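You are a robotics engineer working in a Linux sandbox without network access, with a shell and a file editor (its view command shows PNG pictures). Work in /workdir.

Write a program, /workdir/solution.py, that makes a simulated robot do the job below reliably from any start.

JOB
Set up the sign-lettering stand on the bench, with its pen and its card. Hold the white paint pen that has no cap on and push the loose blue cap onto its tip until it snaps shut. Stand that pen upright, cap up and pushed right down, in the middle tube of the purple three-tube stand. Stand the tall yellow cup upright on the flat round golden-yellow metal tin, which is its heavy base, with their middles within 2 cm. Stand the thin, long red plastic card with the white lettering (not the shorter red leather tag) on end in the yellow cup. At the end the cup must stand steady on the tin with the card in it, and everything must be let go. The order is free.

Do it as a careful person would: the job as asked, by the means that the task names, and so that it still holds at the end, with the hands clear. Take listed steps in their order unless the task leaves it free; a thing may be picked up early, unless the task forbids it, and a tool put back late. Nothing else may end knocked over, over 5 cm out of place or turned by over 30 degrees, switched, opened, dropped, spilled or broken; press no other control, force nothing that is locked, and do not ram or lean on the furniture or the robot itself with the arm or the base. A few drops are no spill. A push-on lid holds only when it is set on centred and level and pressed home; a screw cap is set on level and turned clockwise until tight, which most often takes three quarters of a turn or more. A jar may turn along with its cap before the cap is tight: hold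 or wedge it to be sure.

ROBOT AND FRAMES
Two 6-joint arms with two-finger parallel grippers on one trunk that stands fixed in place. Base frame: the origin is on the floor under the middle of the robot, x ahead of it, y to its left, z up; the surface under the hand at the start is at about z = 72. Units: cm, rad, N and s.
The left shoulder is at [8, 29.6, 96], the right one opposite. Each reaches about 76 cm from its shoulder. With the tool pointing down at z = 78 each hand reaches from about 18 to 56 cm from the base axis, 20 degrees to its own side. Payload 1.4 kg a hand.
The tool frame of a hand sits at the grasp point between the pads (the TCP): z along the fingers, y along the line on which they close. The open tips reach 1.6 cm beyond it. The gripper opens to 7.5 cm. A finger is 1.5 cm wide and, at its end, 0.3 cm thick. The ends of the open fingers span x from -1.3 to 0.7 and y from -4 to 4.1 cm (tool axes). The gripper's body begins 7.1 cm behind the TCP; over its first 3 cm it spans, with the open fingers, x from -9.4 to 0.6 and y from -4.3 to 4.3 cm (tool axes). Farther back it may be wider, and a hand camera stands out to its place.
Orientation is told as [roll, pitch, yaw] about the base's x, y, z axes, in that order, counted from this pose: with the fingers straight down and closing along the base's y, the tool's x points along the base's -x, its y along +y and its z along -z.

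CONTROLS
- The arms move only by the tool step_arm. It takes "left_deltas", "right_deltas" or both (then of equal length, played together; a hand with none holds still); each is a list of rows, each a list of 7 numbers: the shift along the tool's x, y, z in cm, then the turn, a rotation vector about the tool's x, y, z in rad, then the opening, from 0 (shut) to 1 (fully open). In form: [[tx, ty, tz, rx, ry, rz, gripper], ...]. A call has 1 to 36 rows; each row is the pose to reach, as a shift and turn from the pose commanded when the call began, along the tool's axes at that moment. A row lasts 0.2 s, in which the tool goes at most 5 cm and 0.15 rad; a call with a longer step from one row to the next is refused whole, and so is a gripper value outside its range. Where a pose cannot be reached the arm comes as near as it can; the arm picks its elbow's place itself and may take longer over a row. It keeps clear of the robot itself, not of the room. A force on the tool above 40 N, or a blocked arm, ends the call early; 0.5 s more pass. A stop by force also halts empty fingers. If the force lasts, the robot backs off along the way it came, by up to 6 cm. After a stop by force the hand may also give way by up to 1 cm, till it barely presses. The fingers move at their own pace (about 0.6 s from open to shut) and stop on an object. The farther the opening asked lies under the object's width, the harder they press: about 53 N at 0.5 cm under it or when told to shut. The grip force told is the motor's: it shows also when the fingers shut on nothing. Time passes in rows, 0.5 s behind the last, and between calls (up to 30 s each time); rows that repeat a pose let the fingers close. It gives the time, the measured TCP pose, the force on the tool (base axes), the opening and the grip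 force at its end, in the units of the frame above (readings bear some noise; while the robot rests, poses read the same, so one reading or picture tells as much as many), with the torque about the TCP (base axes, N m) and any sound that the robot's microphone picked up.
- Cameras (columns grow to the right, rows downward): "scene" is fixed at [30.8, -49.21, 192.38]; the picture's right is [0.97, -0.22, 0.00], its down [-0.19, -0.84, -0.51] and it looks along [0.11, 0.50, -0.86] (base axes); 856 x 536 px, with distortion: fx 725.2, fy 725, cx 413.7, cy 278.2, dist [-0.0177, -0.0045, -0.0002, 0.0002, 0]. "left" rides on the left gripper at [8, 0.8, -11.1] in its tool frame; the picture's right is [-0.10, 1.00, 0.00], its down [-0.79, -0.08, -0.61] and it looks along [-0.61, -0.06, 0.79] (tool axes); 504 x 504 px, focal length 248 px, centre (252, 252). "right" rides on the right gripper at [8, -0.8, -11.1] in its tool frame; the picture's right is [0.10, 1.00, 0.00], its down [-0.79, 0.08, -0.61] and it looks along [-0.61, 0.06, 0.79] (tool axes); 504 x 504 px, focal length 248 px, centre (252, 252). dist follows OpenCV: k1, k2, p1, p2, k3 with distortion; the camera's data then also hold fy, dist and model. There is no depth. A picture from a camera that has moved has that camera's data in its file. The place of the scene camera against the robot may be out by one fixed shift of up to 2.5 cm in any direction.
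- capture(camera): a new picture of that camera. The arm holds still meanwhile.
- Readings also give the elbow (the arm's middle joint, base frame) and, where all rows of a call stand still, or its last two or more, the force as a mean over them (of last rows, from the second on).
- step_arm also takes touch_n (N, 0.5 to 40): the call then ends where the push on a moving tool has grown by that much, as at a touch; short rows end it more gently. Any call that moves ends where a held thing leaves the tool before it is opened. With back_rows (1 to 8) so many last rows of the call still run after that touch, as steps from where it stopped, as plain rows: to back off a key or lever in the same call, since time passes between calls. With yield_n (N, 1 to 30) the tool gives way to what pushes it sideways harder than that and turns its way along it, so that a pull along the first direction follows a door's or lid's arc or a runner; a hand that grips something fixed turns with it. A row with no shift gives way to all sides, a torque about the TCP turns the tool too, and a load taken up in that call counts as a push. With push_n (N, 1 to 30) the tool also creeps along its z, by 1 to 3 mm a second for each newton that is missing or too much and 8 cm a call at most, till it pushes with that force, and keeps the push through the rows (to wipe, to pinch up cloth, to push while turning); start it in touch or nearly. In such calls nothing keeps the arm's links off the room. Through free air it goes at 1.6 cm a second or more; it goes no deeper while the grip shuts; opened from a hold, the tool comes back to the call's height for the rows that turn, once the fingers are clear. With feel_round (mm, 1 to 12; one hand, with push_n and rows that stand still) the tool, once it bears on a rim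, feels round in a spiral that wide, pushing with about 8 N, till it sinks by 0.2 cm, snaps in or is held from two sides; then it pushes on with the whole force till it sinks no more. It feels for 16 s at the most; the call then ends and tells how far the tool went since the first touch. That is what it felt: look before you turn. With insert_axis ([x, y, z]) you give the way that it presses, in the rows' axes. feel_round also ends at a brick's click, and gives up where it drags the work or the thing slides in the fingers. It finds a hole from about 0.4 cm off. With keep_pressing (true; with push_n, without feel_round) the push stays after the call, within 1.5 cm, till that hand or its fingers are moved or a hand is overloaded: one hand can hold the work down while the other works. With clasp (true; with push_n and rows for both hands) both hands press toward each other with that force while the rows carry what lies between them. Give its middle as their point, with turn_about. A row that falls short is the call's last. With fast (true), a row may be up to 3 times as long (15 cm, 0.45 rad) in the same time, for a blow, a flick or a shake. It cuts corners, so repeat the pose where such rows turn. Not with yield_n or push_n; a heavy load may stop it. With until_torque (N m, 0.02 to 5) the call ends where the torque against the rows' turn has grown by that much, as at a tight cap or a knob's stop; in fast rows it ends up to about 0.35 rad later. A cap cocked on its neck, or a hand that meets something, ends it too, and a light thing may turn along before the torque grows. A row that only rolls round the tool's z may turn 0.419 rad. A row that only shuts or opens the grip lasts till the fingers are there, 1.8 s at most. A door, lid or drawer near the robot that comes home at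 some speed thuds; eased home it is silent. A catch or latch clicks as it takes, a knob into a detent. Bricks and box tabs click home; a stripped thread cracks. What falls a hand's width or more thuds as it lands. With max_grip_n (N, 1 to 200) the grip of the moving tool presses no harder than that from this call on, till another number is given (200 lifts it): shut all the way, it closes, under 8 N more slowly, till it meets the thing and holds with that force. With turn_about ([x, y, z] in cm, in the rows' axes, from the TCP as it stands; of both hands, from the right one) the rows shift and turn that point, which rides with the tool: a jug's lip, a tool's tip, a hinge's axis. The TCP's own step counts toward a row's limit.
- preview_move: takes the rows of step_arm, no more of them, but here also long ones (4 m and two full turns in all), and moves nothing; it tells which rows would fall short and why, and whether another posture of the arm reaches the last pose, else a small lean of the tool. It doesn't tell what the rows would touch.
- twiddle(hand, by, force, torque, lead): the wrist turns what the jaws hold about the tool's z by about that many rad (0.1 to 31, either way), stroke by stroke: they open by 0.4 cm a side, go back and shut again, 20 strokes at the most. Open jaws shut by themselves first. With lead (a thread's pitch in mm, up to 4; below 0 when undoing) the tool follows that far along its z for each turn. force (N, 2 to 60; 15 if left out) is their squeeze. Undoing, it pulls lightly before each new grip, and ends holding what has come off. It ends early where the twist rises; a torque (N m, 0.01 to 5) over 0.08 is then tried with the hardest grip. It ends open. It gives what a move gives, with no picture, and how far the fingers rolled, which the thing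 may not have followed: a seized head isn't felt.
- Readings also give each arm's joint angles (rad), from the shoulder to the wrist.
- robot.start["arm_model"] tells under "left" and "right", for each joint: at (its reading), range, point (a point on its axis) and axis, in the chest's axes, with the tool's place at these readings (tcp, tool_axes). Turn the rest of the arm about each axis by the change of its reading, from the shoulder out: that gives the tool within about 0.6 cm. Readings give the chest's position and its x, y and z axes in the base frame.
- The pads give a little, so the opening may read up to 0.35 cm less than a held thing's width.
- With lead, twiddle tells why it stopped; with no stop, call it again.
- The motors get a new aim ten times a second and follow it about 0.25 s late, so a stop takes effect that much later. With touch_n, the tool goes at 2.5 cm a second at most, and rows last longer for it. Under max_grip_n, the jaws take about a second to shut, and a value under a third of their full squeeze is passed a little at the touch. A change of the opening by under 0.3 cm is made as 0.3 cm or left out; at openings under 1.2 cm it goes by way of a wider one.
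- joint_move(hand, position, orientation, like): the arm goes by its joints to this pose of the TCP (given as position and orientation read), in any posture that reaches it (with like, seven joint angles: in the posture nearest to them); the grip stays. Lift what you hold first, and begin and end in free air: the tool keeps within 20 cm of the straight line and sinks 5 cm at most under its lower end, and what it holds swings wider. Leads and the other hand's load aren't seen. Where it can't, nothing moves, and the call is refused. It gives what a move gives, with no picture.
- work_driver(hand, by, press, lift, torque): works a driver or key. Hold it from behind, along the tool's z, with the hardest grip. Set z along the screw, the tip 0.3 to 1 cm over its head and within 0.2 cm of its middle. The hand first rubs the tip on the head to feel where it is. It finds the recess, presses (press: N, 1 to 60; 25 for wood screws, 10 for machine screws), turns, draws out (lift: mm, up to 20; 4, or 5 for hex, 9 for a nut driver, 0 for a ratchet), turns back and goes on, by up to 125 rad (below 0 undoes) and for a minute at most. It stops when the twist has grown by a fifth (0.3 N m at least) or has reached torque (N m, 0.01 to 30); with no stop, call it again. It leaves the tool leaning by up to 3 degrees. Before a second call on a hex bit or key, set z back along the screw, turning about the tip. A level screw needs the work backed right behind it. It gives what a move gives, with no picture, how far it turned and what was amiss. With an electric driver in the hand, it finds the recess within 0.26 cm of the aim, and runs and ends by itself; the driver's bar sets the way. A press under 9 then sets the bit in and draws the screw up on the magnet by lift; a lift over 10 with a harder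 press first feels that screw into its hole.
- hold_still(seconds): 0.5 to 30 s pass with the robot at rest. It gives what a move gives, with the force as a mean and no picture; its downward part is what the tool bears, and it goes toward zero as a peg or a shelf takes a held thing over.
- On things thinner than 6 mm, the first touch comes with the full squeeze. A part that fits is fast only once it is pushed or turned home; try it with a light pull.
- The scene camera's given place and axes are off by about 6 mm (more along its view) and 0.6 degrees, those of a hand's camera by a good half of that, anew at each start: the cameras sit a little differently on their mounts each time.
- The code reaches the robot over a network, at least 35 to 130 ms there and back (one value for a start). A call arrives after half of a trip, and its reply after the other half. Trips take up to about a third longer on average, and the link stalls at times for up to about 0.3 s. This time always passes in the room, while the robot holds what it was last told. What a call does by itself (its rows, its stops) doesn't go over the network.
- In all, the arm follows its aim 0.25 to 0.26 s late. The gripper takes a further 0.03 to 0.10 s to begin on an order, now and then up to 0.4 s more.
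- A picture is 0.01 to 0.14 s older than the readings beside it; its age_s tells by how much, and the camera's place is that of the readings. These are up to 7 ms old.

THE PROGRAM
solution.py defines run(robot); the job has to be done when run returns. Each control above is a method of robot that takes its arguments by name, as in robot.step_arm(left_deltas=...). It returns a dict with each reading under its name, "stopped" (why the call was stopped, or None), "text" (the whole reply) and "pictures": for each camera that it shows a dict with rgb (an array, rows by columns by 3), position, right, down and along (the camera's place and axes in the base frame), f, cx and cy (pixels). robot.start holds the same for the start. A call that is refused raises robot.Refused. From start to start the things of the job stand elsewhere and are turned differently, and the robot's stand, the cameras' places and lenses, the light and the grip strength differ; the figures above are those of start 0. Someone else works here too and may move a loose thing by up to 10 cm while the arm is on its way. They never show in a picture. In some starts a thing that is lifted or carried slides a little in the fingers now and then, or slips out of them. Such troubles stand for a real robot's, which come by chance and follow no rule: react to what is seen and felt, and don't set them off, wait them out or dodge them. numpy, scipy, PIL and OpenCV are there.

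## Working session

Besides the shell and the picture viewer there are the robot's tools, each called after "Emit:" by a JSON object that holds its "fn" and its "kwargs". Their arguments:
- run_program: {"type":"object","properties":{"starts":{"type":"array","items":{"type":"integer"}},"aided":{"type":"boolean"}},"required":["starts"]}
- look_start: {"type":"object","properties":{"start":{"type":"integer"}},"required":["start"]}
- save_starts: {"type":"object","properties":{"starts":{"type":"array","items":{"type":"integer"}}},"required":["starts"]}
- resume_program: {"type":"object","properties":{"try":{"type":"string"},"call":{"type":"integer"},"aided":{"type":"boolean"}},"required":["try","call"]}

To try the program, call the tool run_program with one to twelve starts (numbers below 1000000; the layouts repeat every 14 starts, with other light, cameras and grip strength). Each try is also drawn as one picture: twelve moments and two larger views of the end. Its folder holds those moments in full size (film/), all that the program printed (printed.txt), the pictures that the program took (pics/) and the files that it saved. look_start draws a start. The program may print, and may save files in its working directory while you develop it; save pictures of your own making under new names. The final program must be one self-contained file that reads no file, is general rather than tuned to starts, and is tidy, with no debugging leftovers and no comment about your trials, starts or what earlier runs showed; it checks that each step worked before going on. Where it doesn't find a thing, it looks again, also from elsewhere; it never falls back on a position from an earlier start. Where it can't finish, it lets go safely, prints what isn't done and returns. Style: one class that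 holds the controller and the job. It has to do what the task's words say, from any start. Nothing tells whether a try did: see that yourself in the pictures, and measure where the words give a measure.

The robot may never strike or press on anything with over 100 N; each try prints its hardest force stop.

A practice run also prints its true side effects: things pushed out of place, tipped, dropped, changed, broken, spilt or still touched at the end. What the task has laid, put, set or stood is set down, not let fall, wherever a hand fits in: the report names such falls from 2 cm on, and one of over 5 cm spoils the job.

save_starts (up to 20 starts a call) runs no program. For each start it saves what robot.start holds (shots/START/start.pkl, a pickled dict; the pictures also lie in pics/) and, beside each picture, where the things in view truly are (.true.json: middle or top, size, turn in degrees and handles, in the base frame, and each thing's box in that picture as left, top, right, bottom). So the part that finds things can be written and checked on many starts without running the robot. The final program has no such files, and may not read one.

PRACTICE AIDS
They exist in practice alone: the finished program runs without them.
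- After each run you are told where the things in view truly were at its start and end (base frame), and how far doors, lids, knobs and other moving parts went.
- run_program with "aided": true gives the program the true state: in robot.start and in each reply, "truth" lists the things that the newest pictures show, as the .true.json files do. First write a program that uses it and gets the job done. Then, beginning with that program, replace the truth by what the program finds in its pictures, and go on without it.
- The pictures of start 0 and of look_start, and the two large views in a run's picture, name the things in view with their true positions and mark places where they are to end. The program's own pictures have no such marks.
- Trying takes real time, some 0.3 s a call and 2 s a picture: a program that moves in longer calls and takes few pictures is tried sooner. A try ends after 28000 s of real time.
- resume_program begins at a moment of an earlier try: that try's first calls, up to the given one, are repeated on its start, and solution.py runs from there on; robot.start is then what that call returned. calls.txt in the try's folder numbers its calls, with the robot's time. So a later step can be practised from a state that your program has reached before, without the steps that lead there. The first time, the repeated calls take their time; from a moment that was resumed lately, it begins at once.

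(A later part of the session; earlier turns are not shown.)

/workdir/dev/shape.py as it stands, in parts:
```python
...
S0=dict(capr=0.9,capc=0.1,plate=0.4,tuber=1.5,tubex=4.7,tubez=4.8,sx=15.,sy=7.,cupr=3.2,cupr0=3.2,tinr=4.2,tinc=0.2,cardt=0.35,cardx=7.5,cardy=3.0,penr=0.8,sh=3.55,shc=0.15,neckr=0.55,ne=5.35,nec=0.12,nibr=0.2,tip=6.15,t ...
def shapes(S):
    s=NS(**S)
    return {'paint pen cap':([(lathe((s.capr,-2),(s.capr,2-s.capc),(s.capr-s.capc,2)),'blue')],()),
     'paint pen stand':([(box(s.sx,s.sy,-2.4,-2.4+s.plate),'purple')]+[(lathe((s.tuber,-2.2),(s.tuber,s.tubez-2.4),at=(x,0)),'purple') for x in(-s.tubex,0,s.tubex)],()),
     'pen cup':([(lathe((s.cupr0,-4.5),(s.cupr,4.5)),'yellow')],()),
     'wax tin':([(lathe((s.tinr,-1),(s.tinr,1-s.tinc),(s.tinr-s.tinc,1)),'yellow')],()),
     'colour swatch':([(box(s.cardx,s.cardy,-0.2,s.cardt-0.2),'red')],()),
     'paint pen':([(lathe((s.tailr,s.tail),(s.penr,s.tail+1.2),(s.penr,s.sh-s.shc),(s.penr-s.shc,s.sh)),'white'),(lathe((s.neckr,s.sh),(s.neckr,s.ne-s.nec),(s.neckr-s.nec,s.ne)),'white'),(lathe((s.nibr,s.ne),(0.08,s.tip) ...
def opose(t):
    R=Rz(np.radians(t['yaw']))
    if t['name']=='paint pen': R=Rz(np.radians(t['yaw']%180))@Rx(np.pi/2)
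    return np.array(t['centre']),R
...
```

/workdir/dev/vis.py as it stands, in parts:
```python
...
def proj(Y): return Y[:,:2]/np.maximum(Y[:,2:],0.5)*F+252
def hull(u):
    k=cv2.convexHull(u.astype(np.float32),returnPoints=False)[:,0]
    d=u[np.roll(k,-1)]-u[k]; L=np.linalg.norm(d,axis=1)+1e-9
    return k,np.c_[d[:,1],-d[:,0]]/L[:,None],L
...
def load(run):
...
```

View /workdir/view/a.png

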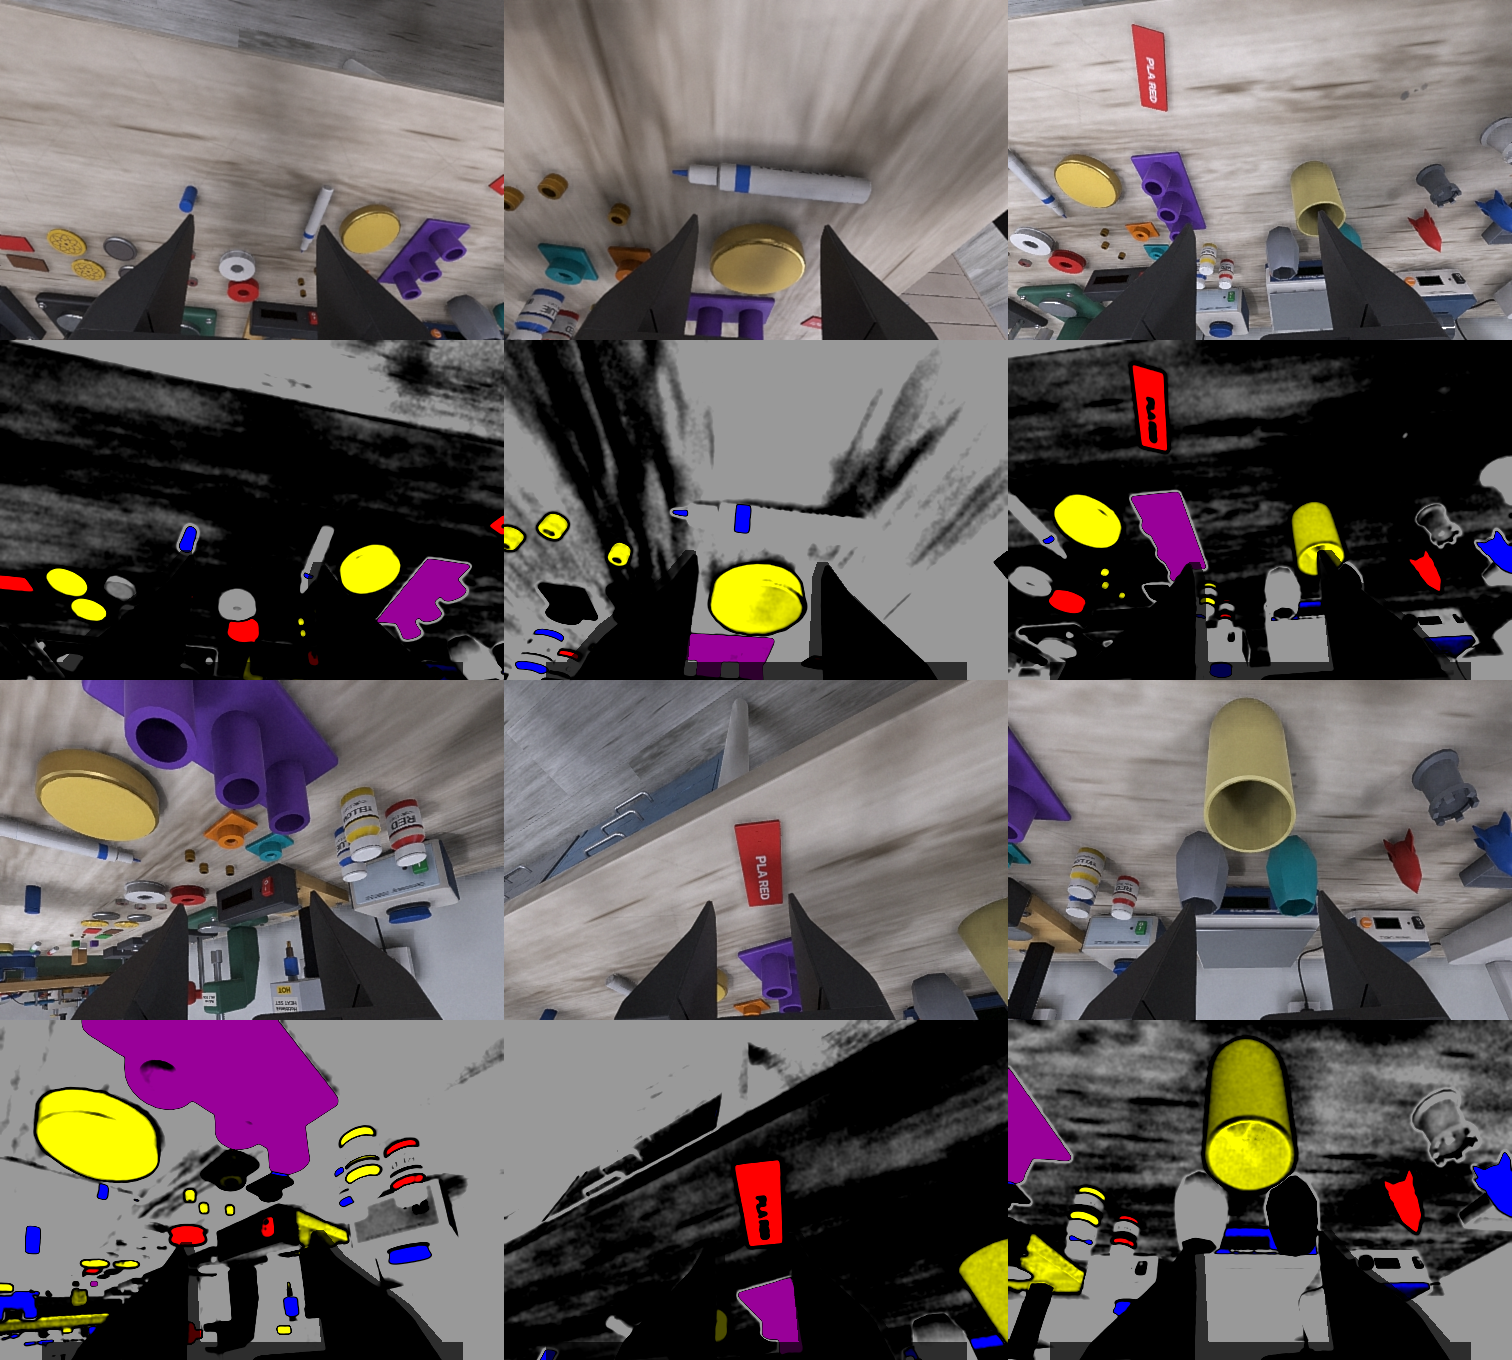

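```bash
cd /workdir; python3 dev/shape.py > /tmp/o.txt; cat > dev/shape2.py <<'E'
from shape import *
D=[d for d in pickle.load(open('dev/D.pkl','rb')) if d[7]>0.5 and d[6]]
S=pickle.load(open('dev/S.pkl','rb')) if len(sys.argv)>1 else dict(S0)
keys=list(S0)
def resid(SH,d,x):
    s,k,p,(c,M),_,_,obs,_=d
    R=rv(x[3:])@p.R;t=p.p+x[:3];C=R@M;cc=t+R@c;out=[]
    for nm,(u,N,off,ok,col,X) in obs.items():
        po,Ro=opose(p.T[nm]);m=u+N*off[:,None]
        dist=[]
        for V,_ in SH[nm][0]:
            w=proj((V@Ro.T+po-cc)@C);kk,n,L=hull(w);dist.append((m@n.T-(w[kk]*n).sum(1)).max(1))
        r=np.min(dist,0)
        if nm=='paint pen':
            ring=(col=='blue')&(X[:,2]<3.2); X2=X.copy(); (_,z0,_,_),(_,z1,_,_)=SH[nm][1]
            mid=(X[ring,2].min()+X[ring,2].max())/2 if ring.any() else 0
            X2[:,2]=np.where(X[:,2]<mid,z0,z1)
            r=np.where(ring,((m-proj((X2@Ro.T+po-cc)@C))*N).sum(1),r)
        out.append(r[ok])
    return np.concatenate(out)
for it in range(3):
    SH=shapes(S);SHs=[shapes({**S,k:S[k]+0.01}) for k in keys]
    A=np.eye(len(keys))/0.3**2;b=-A@np.array([S[k]-S0[k] for k in keys]);keep=[]
    for d in D:
        x=d[4];r=resid(SH,d,x);W=1/(1+(r/0.7)**2)
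        Js=np.array([(resid(s,d,x)-r)/0.01 for s in SHs]).T
        Jx=np.array([(resid(SH,d,x+np.eye(6)[i]*1e-3)-r)/1e-3 for i in range(6)]).T
        H=np.linalg.inv(Jx.T@(Jx*W[:,None])+np.diag([1,1,1,100,100,100]));B=Js.T@(Jx*W[:,None]);g=Jx.T@(W*r)
        A+=Js.T@(Js*W[:,None])-B@H@B.T;b+=-Js.T@(W*r)+B@H@g;keep.append((H,B,g))
    dlt=np.linalg.solve(A,b)
    for d,(H,B,g) in zip(D,keep): d[4][:]+=-H@(g+B.T@dlt)
    for k,v in zip(keys,dlt): S[k]+=v
print({k:round(float(v),2) for k,v in S.items()})
pickle.dump(S,open('dev/S.pkl','wb'))
E
python3 dev/shape2.py; python3 dev/shape.py 1 >/tmp/o.txt;  python3 dev/shape2.py 1; python3 dev/shape.py 1 >/tmp/o.txt; cat /tmp/o.txt | tr -s ' '
```

```text
{'capr': 0.85, 'capc': 0.14, 'plate': 0.59, 'tuber': 1.52, 'tubex': 4.94, 'tubez': 4.72, 'sx': 14.77, 'sy': 6.82, 'cupr': 3.18, 'cupr0': 3.2, 'tinr': 4.15, 'tinc': 0.41, 'cardt': 0.28, 'cardx': 7.43, 'cardy': 2.93, 'penr': 0.79, 'sh': 3.31, 'shc': 0.15, 'neckr': 0.52, 'ne': 5.09, 'nec': 0.11, 'nibr': 0.2, 'tip': 6.19, 'tail': -6.12, 'tailr': 0.75, 'b0': 1.45, 'b1': 2.3}
{'capr': 0.84, 'capc': 0.18, 'plate': 0.61, 'tuber': 1.52, 'tubex': 4.99, 'tubez': 4.71, 'sx': 14.76, 'sy': 6.81, 'cupr': 3.18, 'cupr0': 3.2, 'tinr': 4.15, 'tinc': 0.43, 'cardt': 0.27, 'cardx': 7.42, 'cardy': 2.93, 'penr': 0.78, 'sh': 3.26, 'shc': 0.13, 'neckr': 0.52, 'ne': 5.06, 'nec': 0.12, 'nibr': 0.21, 'tip': 6.17, 'tail': -6.07, 'tailr': 0.77, 'b0': 1.44, 'b1': 2.28}
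0 r 0 [0.29 0.26 1.75 0.97 1.62 0.28] dp [0.03 0.07 0.25] dw [-1.6 -2.4 -1.95] sd 0.35 0.8 med 0.27 fr 0.93
0 r 1 [0.16 0.74 1.42 0.81 1.6 0.16] dp [-0.05 0.28 0.24] dw [-1.83 -2.56 -1.74] sd 0.21 0.6 med 0.34 fr 0.86
0 r 2 [0.17 0.61 1.94 0.09 1.65 0.16] dp [0.03 0.03 0.35] dw [-0.56 -1.28 -1.7 ] sd 0.14 1.1 med 0.11 fr 0.69
0 r 3 [ 0.17 0.67 1.56 0.65 1.53 -0.18] dp [-0.07 0.23 0.36] dw [-1.53 -1.59 -2.17] sd 0.11 0.4 med 0.23 fr 0.88
0 r 4 [ 0.46 0.93 1.08 0.96 1.36 -0.91] dp [-0.12 0.08 0.14] dw [-1.68 -1.9 -2.19] sd 0.21 0.4 med 0.12 fr 0.99
0 r 5 [ 0.55 1.14 0.89 0.98 1.35 -1. ] dp [ 0. -0.04 0.03] dw [-1.5 -1.8 -2.24] sd 0.13 0.5 med 0.18 fr 0.99
0 r 6 [0.53 0.94 1.18 0.74 1.74 0.5 ] dp [-0.07 0.36 0.06] dw [-1.14 -2.51 -2.01] sd 0.07 0.3 med 0.15 fr 1.00
0 r 7 [0.55 0.9 1.42 0.46 1.79 0.51] dp [0.05 0.1 0.2 ] dw [-1.03 -2.48 -2.5 ] sd 0.06 0.3 med 0.21 fr 1.00
0 r 8 [0.68 0.85 1.18 0.59 1.66 0.14] dp [-0.08 0.13 0.1 ] dw [-0.52 -1.92 -2.73] sd 0.04 0.2 med 0.23 fr 0.98
0 r 9 [0.54 0.43 1.52 1.03 1.66 0.53] dp [0.05 0.32 0.18] dw [-1.41 -2.76 -1.84] sd 0.17 0.4 med 0.20 fr 0.99
0 r 10 [-0.15 0.23 1.74 1.18 1.58 -0.14] dp [0. 0. 0.] dw [0. 0. 0.] sd 1.00 5.7 med 0.00 fr 0.00
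0 l 11 [0.15 0.27 1.61 1.09 1.59 0.15] dp [-0.31 -0.21 0.29] dw [-2.09 -0.97 1.51] sd 0.20 0.5 med 0.24 fr 0.93
0 l 12 [0.38 0.3 1.71 0.68 1.58 0.03] dp [-0.37 0.2 0.22] dw [-2.16 -0.33 1.14] sd 0.14 0.4 med 0.16 fr 0.97
0 l 13 [ 0.3 0.55 1.57 0.41 1.55 -0.04] dp [-0.23 0.06 0.23] dw [-2.07 0.22 0.48] sd 0.24 0.7 med 0.17 fr 0.99
0 l 14 [ 0.24 0.61 1.71 0.17 1.29 -0.36] dp [-0.35 0.36 0.31] dw [-2.29 0.23 0.62] sd 0.03 0.2 med 0.16 fr 1.00
0 l 15 [ 0.24 0.89 1.06 0.99 1.18 -1.11] dp [-0.08 0.56 0.19] dw [-2.29 0.19 1.81] sd 0.05 0.2 med 0.17 fr 0.99
0 l 16 [0.55 0.71 1.53 0.39 1.58 0.02] dp [-0.08 0.44 0.08] dw [-1.8 0.96 1.02] sd 0.04 0.3 med 0.43 fr 0.98
0 l 17 [-0.04 0.66 1.39 0.91 1.56 -0.04] dp [0.06 0.02 0.38] dw [-1.89 -0.64 1.8 ] sd 0.06 0.2 med 0.29 fr 0.98
0 l 18 [-0.04 0.7 1.64 0.62 1.51 -0.38] dp [-0.02 0.19 0.25] dw [-2.23 -0.72 1.76] sd 0.03 0.3 med 0.28 fr 0.95
0 l 19 [-0.05 0.59 1.46 0.93 1.56 -0.05] dp [ 0.05 -0.15 0.33] dw [-1.98 -0.6 1.62] sd 0.08 0.3 med 0.23 fr 0.96
0 l 20 [-0.22 0.61 1.42 0.68 1.55 -0.05] dp [ 0.31 -0.08 0.63] dw [-1.91 0.51 0.75] sd 0.14 0.5 med 0.45 fr 0.95
0 l 21 [-0.24 0.45 1.96 0.04 1.53 -0.05] dp [-0.1 0. 0.26] dw [-2.78 -0.86 -0.11] sd 0.10 0.5 med 0.19 fr 0.90
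0 l 22 [0.14 0.21 1.67 1.1 1.59 0.14] dp [-0.23 -0.07 0.25] dw [-2.06 -0.87 1.83] sd 0.23 0.6 med 0.29 fr 0.97
0 l 23 [ 0.35 0.37 1.71 0.73 0.85 -1.09] dp [ 0.09 -0.15 0.87] dw [ 1.07 1.28 -0.31] sd 0.83 4.1 med 0.21 fr 0.98
5 r 0 [0.29 0.26 1.75 0.97 1.61 0.29] dp [-0.08 -0.45 -0.04] dw [-0.83 2.63 3.8 ] sd 0.24 0.6 med 0.17 fr 0.90
5 r 1 [0.05 0.72 1.46 0.79 1.58 0.05] dp [-0.22 -0.12 0.02] dw [-0.45 2.02 3.92] sd 0.17 0.6 med 0.33 fr 0.85
5 r 2 [0.05 0.59 1.98 0.06 1.59 0.05] dp [-0.14 -0.38 -0.49] dw [-1.63 2.34 -0.38] sd 0.13 1.1 med 0.20 fr 0.70
5 r 3 [ 0.05 0.65 1.58 0.65 1.5 -0.29] dp [-0.02 -0.18 -0.04] dw [-0.62 2.06 3.64] sd 0.13 0.4 med 0.21 fr 0.87
5 r 4 [ 0.36 0.85 1.22 0.92 1.35 -1.01] dp [ 0.26 -0.61 -0.2 ] dw [-0.59 1.65 3.28] sd 0.12 0.4 med 0.21 fr 0.94
5 r 5 [ 0.46 1.02 1.12 0.88 1.35 -1.09] dp [ 0.35 -0.66 -0.19] dw [-0.69 1.62 3.4 ] sd 0.06 0.3 med 0.26 fr 0.91
5 r 6 [0.44 0.83 1.36 0.64 1.71 0.41] dp [-0.07 -0.72 -0.51] dw [-2.06 2.99 4.01] sd 0.05 0.2 med 0.21 fr 0.94
5 r 7 [0.46 0.81 1.59 0.35 1.76 0.42] dp [ 0.04 -1. -0.56] dw [-2.52 2.93 3.6 ] sd 0.04 0.2 med 0.23 fr 0.89
5 r 8 [0.58 0.76 1.36 0.5 1.61 0.06] dp [ 0.37 -1.15 -0.77] dw [-2.86 1.95 3.49] sd 0.04 0.2 med 0.25 fr 0.96
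5 r 9 [0.55 0.44 1.53 1.03 1.66 0.53] dp [ 0.03 -0.69 -0.14] dw [-1.77 2.74 4. ] sd 0.10 0.3 med 0.13 fr 0.95
5 r 10 [-0.15 0.22 1.75 1.17 1.58 -0.15] dp [-0.21 0.25 0.27] dw [1.69 1.81 2.81] sd 0.93 3.7 med 0.13 fr 0.95
5 l 11 [0.14 0.28 1.6 1.09 1.59 0.14] dp [ 0.03 -0.17 0.37] dw [-0.88 -2.44 0.15] sd 0.20 0.5 med 0.11 fr 0.97
5 l 12 [0.38 0.31 1.71 0.68 1.58 0.03] dp [-0.18 -0.17 0.49] dw [-1.29 -2.12 0.05] sd 0.10 0.3 med 0.16 fr 0.93
5 l 13 [0.4 0.61 1.47 0.45 1.59 0.04] dp [-0.2 -0.06 0.53] dw [-1.47 -1.84 -0.16] sd 0.17 0.5 med 0.19 fr 0.93
5 l 14 [ 0.35 0.65 1.64 0.17 1.35 -0.27] dp [-0.37 -0.09 0.64] dw [-1.27 -2.15 -0.07] sd 0.03 0.1 med 0.16 fr 0.91
5 l 15 [ 0.34 0.95 0.96 1. 1.2 -1.01] dp [-0.09 -0.02 0.3 ] dw [-1.41 -2.03 0.37] sd 0.04 0.2 med 0.23 fr 0.95
5 l 16 [0.63 0.84 1.28 0.5 1.61 0.09] dp [-0.29 -0.28 0.41] dw [-1.62 -1.35 -0.03] sd 0.04 0.3 med 0.29 fr 0.90
5 l 17 [0.46 0.41 1.8 0.77 1.65 0.45] dp [-0.17 -0.35 0.27] dw [-1.27 -2.24 0.19] sd 0.08 0.3 med 0.21 fr 0.93
5 l 18 [0.5 0.49 2.02 0.45 1.6 0.15] dp [-0.03 -0.28 0.13] dw [-1.31 -2.76 0.55] sd 0.10 0.4 med 0.15 fr 0.96
5 l 19 [0.49 0.32 1.85 0.83 1.65 0.47] dp [-0.2 -0.46 0.24] dw [-1.33 -2.24 0.09] sd 0.11 0.3 med 0.18 fr 0.91
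5 l 20 [-0.03 0.57 1.47 0.67 1.64 0.13] dp [0.03 0.06 0.54] dw [-0.48 -2.14 0.08] sd 0.11 0.4 med 0.17 fr 0.99
5 l 21 [-0.02 0.42 2. 0.04 1.67 0.12] dp [-0.13 0.12 0.71] dw [-0.59 -1.93 0.04] sd 0.10 0.6 med 0.11 fr 0.96
5 l 22 [0.14 0.21 1.67 1.1 1.6 0.14] dp [ 0.02 -0.04 0.31] dw [-0.76 -2.46 0.43] sd 0.23 0.5 med 0.13 fr 0.99
5 l 23 [ 0.36 0.36 1.72 0.72 0.86 -1.08] dp [-0.22 -0.05 0.64] dw [-0.86 -2.02 0.57] sd 0.23 0.6 med 0.27 fr 0.93
9 r 0 [0.29 0.26 1.76 0.96 1.61 0.28] dp [-0.02 0.03 0.14] dw [-0.89 -0.8 0.79] sd 0.41 1.1 med 0.09 fr 0.93
9 r 1 [0.05 0.72 1.46 0.79 1.58 0.05] dp [-0.09 0.12 0.11] dw [-0.93 -1.34 1.01] sd 0.15 0.5 med 0.34 fr 0.88
9 r 2 [0.05 0.58 1.98 0.07 1.59 0.05] dp [-0.03 0.02 0.1 ] dw [-0.86 -0.85 0.96] sd 0.14 1.0 med 0.26 fr 0.75
9 r 3 [ 0.04 0.64 1.59 0.64 1.49 -0.29] dp [0.04 0.12 0.12] dw [-0.92 -0.39 0.9 ] sd 0.10 0.3 med 0.18 fr 0.90
9 r 4 [ 0.37 0.86 1.22 0.92 1.35 -1. ] dp [ 0.03 -0.05 0.08] dw [-0.97 -1.22 0.53] sd 0.11 0.3 med 0.18 fr 0.95
9 r 5 [ 0.46 1.02 1.12 0.88 1.34 -1.09] dp [ 0.09 -0.07 0.01] dw [-0.88 -1.24 0.58] sd 0.05 0.3 med 0.24 fr 0.92
9 r 6 [0.45 0.83 1.37 0.64 1.71 0.41] dp [ 0. 0.07 -0.09] dw [-0.87 -0.54 0.98] sd 0.04 0.2 med 0.17 fr 0.93
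9 r 7 [0.46 0.81 1.59 0.36 1.76 0.42] dp [ 0.04 -0.21 -0.04] dw [-1.11 -0.62 0.62] sd 0.04 0.2 med 0.22 fr 0.91
9 r 8 [0.58 0.77 1.33 0.53 1.6 0.05] dp [ 0.07 -0.22 -0.04] dw [-1.01 -0.91 0.29] sd 0.05 0.2 med 0.22 fr 0.96
9 r 9 [0.55 0.43 1.55 1.02 1.66 0.53] dp [-0.04 0.17 0.04] dw [-1.07 -0.78 1.02] sd 0.20 0.6 med 0.10 fr 0.93
9 r 10 [-0.15 0.21 1.77 1.17 1.57 -0.15] dp [-0.06 0.09 0.07] dw [-1.05 -1.1 1.01] sd 0.68 1.2 med 0.31 fr 0.90
9 l 11 [0.15 0.28 1.6 1.09 1.59 0.14] dp [-0.24 0.07 -0.38] dw [ 3.34 6.6 -1.47] sd 0.26 0.7 med 0.14 fr 0.96
9 l 12 [0.38 0.3 1.72 0.68 1.59 0.03] dp [ 0.25 1.05 -1.17] dw [ 5.27 6.42 -0.71] sd 0.09 0.3 med 0.17 fr 0.91
9 l 13 [0.4 0.62 1.45 0.46 1.6 0.04] dp [-0.12 -0.54 -0.6 ] dw [ 2.23 -0.54 1.14] sd 0.84 2.8 med 0.56 fr 0.05
9 l 14 [ 0.35 0.65 1.63 0.18 1.35 -0.27] dp [ 0.7 -1.68 -1.21] dw [ 5.54 -3.83 -2.8 ] sd 0.09 0.5 med 0.64 fr 0.18
9 l 15 [ 0.34 0.96 0.95 1. 1.2 -1.01] dp [ 0.37 1.38 -0.43] dw [ 9.88 11.09 -2.92] sd 0.41 1.2 med 0.50 fr 0.50
9 l 16 [0.62 0.87 1.24 0.53 1.62 0.09] dp [ 0.39 1.99 -1.79] dw [ 6.68 3.65 -0.69] sd 0.07 0.6 med 0.74 fr 0.74
9 l 17 [-0.08 0.42 1.8 0.75 1.56 -0.08] dp [-0.23 -0.53 -0.31] dw [ 1.73 7.33 -1.4 ] sd 0.10 0.5 med 0.15 fr 0.99
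9 l 18 [-0.07 0.49 2.01 0.46 1.5 -0.41] dp [-0.23 -0.38 -0.32] dw [ 1.66 6.39 -1.19] sd 0.12 0.6 med 0.15 fr 0.99
9 l 19 [-0.09 0.33 1.84 0.81 1.55 -0.1 ] dp [-0.22 -0.65 -0.3 ] dw [ 1.58 7.23 -1.63] sd 0.15 0.6 med 0.13 fr 0.98
9 l 20 [-0.09 0.47 1.63 0.6 1.6 0.07] dp [-0.28 -0.74 -0.95] dw [ 1.81 7.75 -1.17] sd 0.10 0.4 med 0.29 fr 0.99
9 l 21 [-0.09 0.34 2.14 -0.02 1.62 0.07] dp [-0.5 -0.69 0.85] dw [ 3.05 3.62 -0.82] sd 0.33 3.2 med 0.28 fr 0.25
9 l 22 [0.14 0.19 1.68 1.1 1.6 0.14] dp [-0.26 0.24 -0.36] dw [ 3.47 6.46 -1.18] sd 0.37 1.0 med 0.08 fr 0.94
9 l 23 [ 0.36 0.37 1.71 0.72 0.85 -1.08] dp [ 0.53 0.94 -1.61] dw [ 4.7 5.34 -0.63] sd 0.09 0.3 med 0.16 fr 0.90
```

```bash
cd /workdir; ls; ls dev runs view; cat dev/kin.py dev/base.py; cat solution.py
```

```text
dev
pics
runs
shots
solution.py
start0
view
dev:
D.pkl
S.pkl
__pycache__
base.py
fing.py
kin.py
mont.py
shape.py
shape2.py
t1.py
t2.py
t3.py
t4.py
t5.py
t6.py
tab.py
vis.py

runs:
002_start0
003_start0
003_start5
003_start9

view:
a.png
b.png
c.png
import numpy as np
from scipy.spatial.transform import Rotation as Rot
R0=np.diag([-1.,1,-1])
def rv(v): return Rot.from_rotvec(v).as_matrix()
def logR(R): return Rot.from_matrix(R).as_rotvec()
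def ori2R(o): return Rot.from_euler('xyz',o).as_matrix()@R0
def R2ori(R): return Rot.from_matrix(R@R0.T).as_euler('xyz')
def Rz(a): return rv([0,0,a])
def Ry(a): return rv([0,a,0])
def Rx(a): return rv([a,0,0])
def toolR(yaw=0,tilt=0,roll=0,spin=0):
    "degrees; tilt>0 points the fingers forward"
    r=np.radians
    return Rz(r(yaw))@Rx(r(roll))@Ry(-r(tilt))@Rz(r(spin))@R0
def rod(a,t):
    K=np.array([[0,-a[2],a[1]],[a[2],0,-a[0]],[-a[1],a[0],0]])
    return np.eye(3)+np.sin(t)*K+(1-np.cos(t))*K@K
class Arm:
    def __init__(s,start,hand):
        m=start['arm_model'][hand]; k=[0,1,3,4,5,6]; s.k=k
        c=np.array(start['chest position'])
        s.at=np.array(m['at'])[k]; s.rng=np.array(m['range'])[k]
        s.pt=np.array(m['point'])[k]+c; s.ax=np.array(m['axis'])[k]; s.ax/=np.linalg.norm(s.ax,axis=1)[:,None]
        s.p0=np.array(m['tcp'])+c; s.R0=Rot.from_matrix(np.array(m['tool_axes']).T).as_matrix()
    def fk(s,q):
        R=np.eye(3);t=np.zeros(3);P=[];A=[]
        for i in range(6):
            P.append(R@s.pt[i]+t);A.append(R@s.ax[i])
            Q=rod(s.ax[i],q[i]-s.at[i]); t=t+R@(s.pt[i]-Q@s.pt[i]); R=R@Q
        p=R@s.p0+t; P=np.array(P);A=np.array(A)
        J=np.vstack([np.cross(A,p-P).T,A.T])
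        return p,R@s.R0,J,P
    def ik(s,p,R,q=None,n=60):
        q=s.at.copy() if q is None else np.array(q,float)
        W=np.array([1,1,1,20,20,20.])
        for _ in range(n):
            p1,R1,J,_=s.fk(q)
            e=np.r_[p-p1,logR(R@R1.T)]*W
            if np.linalg.norm(e)<0.005: break
            Jw=J*W[:,None]
            d=np.linalg.solve(Jw.T@Jw+np.eye(6)*(0.05+0.3*np.linalg.norm(e)),Jw.T@e)
            d*=min(1,0.4/np.abs(d).max())
            q=np.clip(q+d,s.rng[:,0],s.rng[:,1])
        return q,np.linalg.norm(e)
import sys,os,pickle,time
sys.path.insert(0,'/workdir/dev')
from kin import *
np.set_printoptions(precision=2,suppress=True,linewidth=170)
class Base:
    def __init__(s,robot):
        s.r=robot; s.last=robot.start; s.log=[]
        st=robot.start
        s.arm={h:Arm(st,h) for h in('left','right')}
        s.cmd={h:s.pose(h) for h in s.arm}; s.grip={h:1.0 for h in s.arm}
        s.rec('start',st)
    def rec(s,tag,rep,**kw):
        d={k:v for k,v in rep.items()}
        d['tag']=tag; d['cmd']={h:(s.cmd[h][0].copy(),s.cmd[h][1].copy()) for h in s.cmd}; d.update(kw)
        s.log.append(d)
        if 'left_position' in rep or 'right_position' in rep: s.last={**s.last,**rep}
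        return rep
    def save(s):
        pickle.dump(s.log,open('log.pkl','wb'))
    def pose(s,h): return np.array(s.last[h+'_position'],float),ori2R(s.last[h+'_orientation'])
    def q(s,h): return np.array(s.last[h+'_joint angles'])[[0,1,3,4,5,6]]
    def rows(s,h,p,R,g=None,step=2.5,turn=0.1,hold=0,n=None):
        p0,Q0=s.cmd[h]; d=Q0.T@(np.array(p,float)-p0); w=logR(Q0.T@R)
        n=n or int(max(1,np.ceil(np.linalg.norm(d)/step),np.ceil(np.linalg.norm(w)/turn)))
        g=s.grip[h] if g is None else g
        return [[*(d*f),*(w*f),g] for f in [(i+1)/n for i in range(n)]+[1]*hold]
    def move(s,h,p,R,g=None,step=2.5,turn=0.1,hold=0,tag='move',**kw):
        rows=s.rows(h,p,R,g,step,turn,hold)
        rep=s.r.step_arm(**{h+'_deltas':[[float(x) for x in r] for r in rows]},**kw)
        s.cmd[h]=(np.array(p,float),R); s.grip[h]=rows[-1][6]
        return s.rec(tag,rep,hand=h)
    def err(s,h):
        p,R=s.pose(h); pc,Rc=s.cmd[h]
        return p-pc,np.degrees(logR(R@Rc.T))
    def cap(s,c,tag='cap'):
        return s.rec(tag,s.r.capture(camera=c),cam=c)
import sys,os
sys.path.insert(0,'/workdir/dev')
from base import *
def run(robot):
    b=Base(robot)
    T={t['name']:np.array(t.get('centre',t.get('top'))) for t in robot.start['truth']}
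    def go(h,p,R,g=None):
        p=np.array(p,float)
        q,e=b.arm[h].ik(p,R,b.q(h))
        if e>0.2: print('unreach',h,p); return False
        rep=b.move(h,p,R,g,step=4,turn=0.14); print(h,p,b.err(h),rep['stopped'])
        b.cap(h); return True
    st=T['paint pen stand']; pen=T['paint pen']; cap=T['paint pen cap']; cup=T['pen cup']; card=T['colour swatch']; tin=T['wax tin']
    h='right'
    go(h,[38,-20,92],toolR(0,10))
    go(h,cap+[1,0,8],toolR(0,10))
    go(h,cap+[1,0,4],toolR(0,30),0.5)
    go(h,cap+[1,0,8],toolR(20,15),0.25)
    go(h,pen+[0,-3,9],toolR(80,15),1)
    go(h,pen+[0,2,4],toolR(90,15),1)
    go(h,pen+[0,0,8],toolR(0,20),0.0)
    go(h,pen+[-1,0,4],toolR(0,25),1)
    go(h,tin+[0,0,12],toolR(30,30),1)
    go(h,[38,-10,92],toolR(0,10),1)
    go(h,[34,-35,94],toolR(0,0),1)
    h='left'
    go(h,[40,25,95],toolR(0,10))
    go(h,[44,15,92],toolR(-20,25))
    go(h,st+[0,0,14],toolR(-20,35))
    go(h,st+[0,0,9],toolR(-40,40))
    go(h,st+[0,0,10],toolR(-80,25))
    go(h,tin+[0,0,10],toolR(-30,30))
    go(h,card+[0,0,14],toolR(0,10))
    go(h,card+[-2,0,6],toolR(-20,10),0.6)
    go(h,card+[-2,0,16],toolR(0,10),1)
    go(h,cup+[0,0,12],toolR(10,25),1)
    go(h,cup+[-2,0,8],toolR(10,40),1)
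    go(h,[38,25,96],toolR(0,10),1)
    # views of the other gripper
    b.move('right',[40,-8,92],toolR(0,0),1.0)
    go('left',[42,8,92],toolR(-90,45),1)
    b.move('right',[40,-8,92],toolR(0,0),0.0,hold=3);b.cap('left')
    b.move('right',[40,-8,92],toolR(-60,0),0.0);b.cap('left')
    b.move('right',[40,-8,92],toolR(80,0),0.0);b.cap('left')
    b.move('right',[40,-8,92],toolR(80,0),1.0,hold=3);b.cap('left')
    b.save()
```

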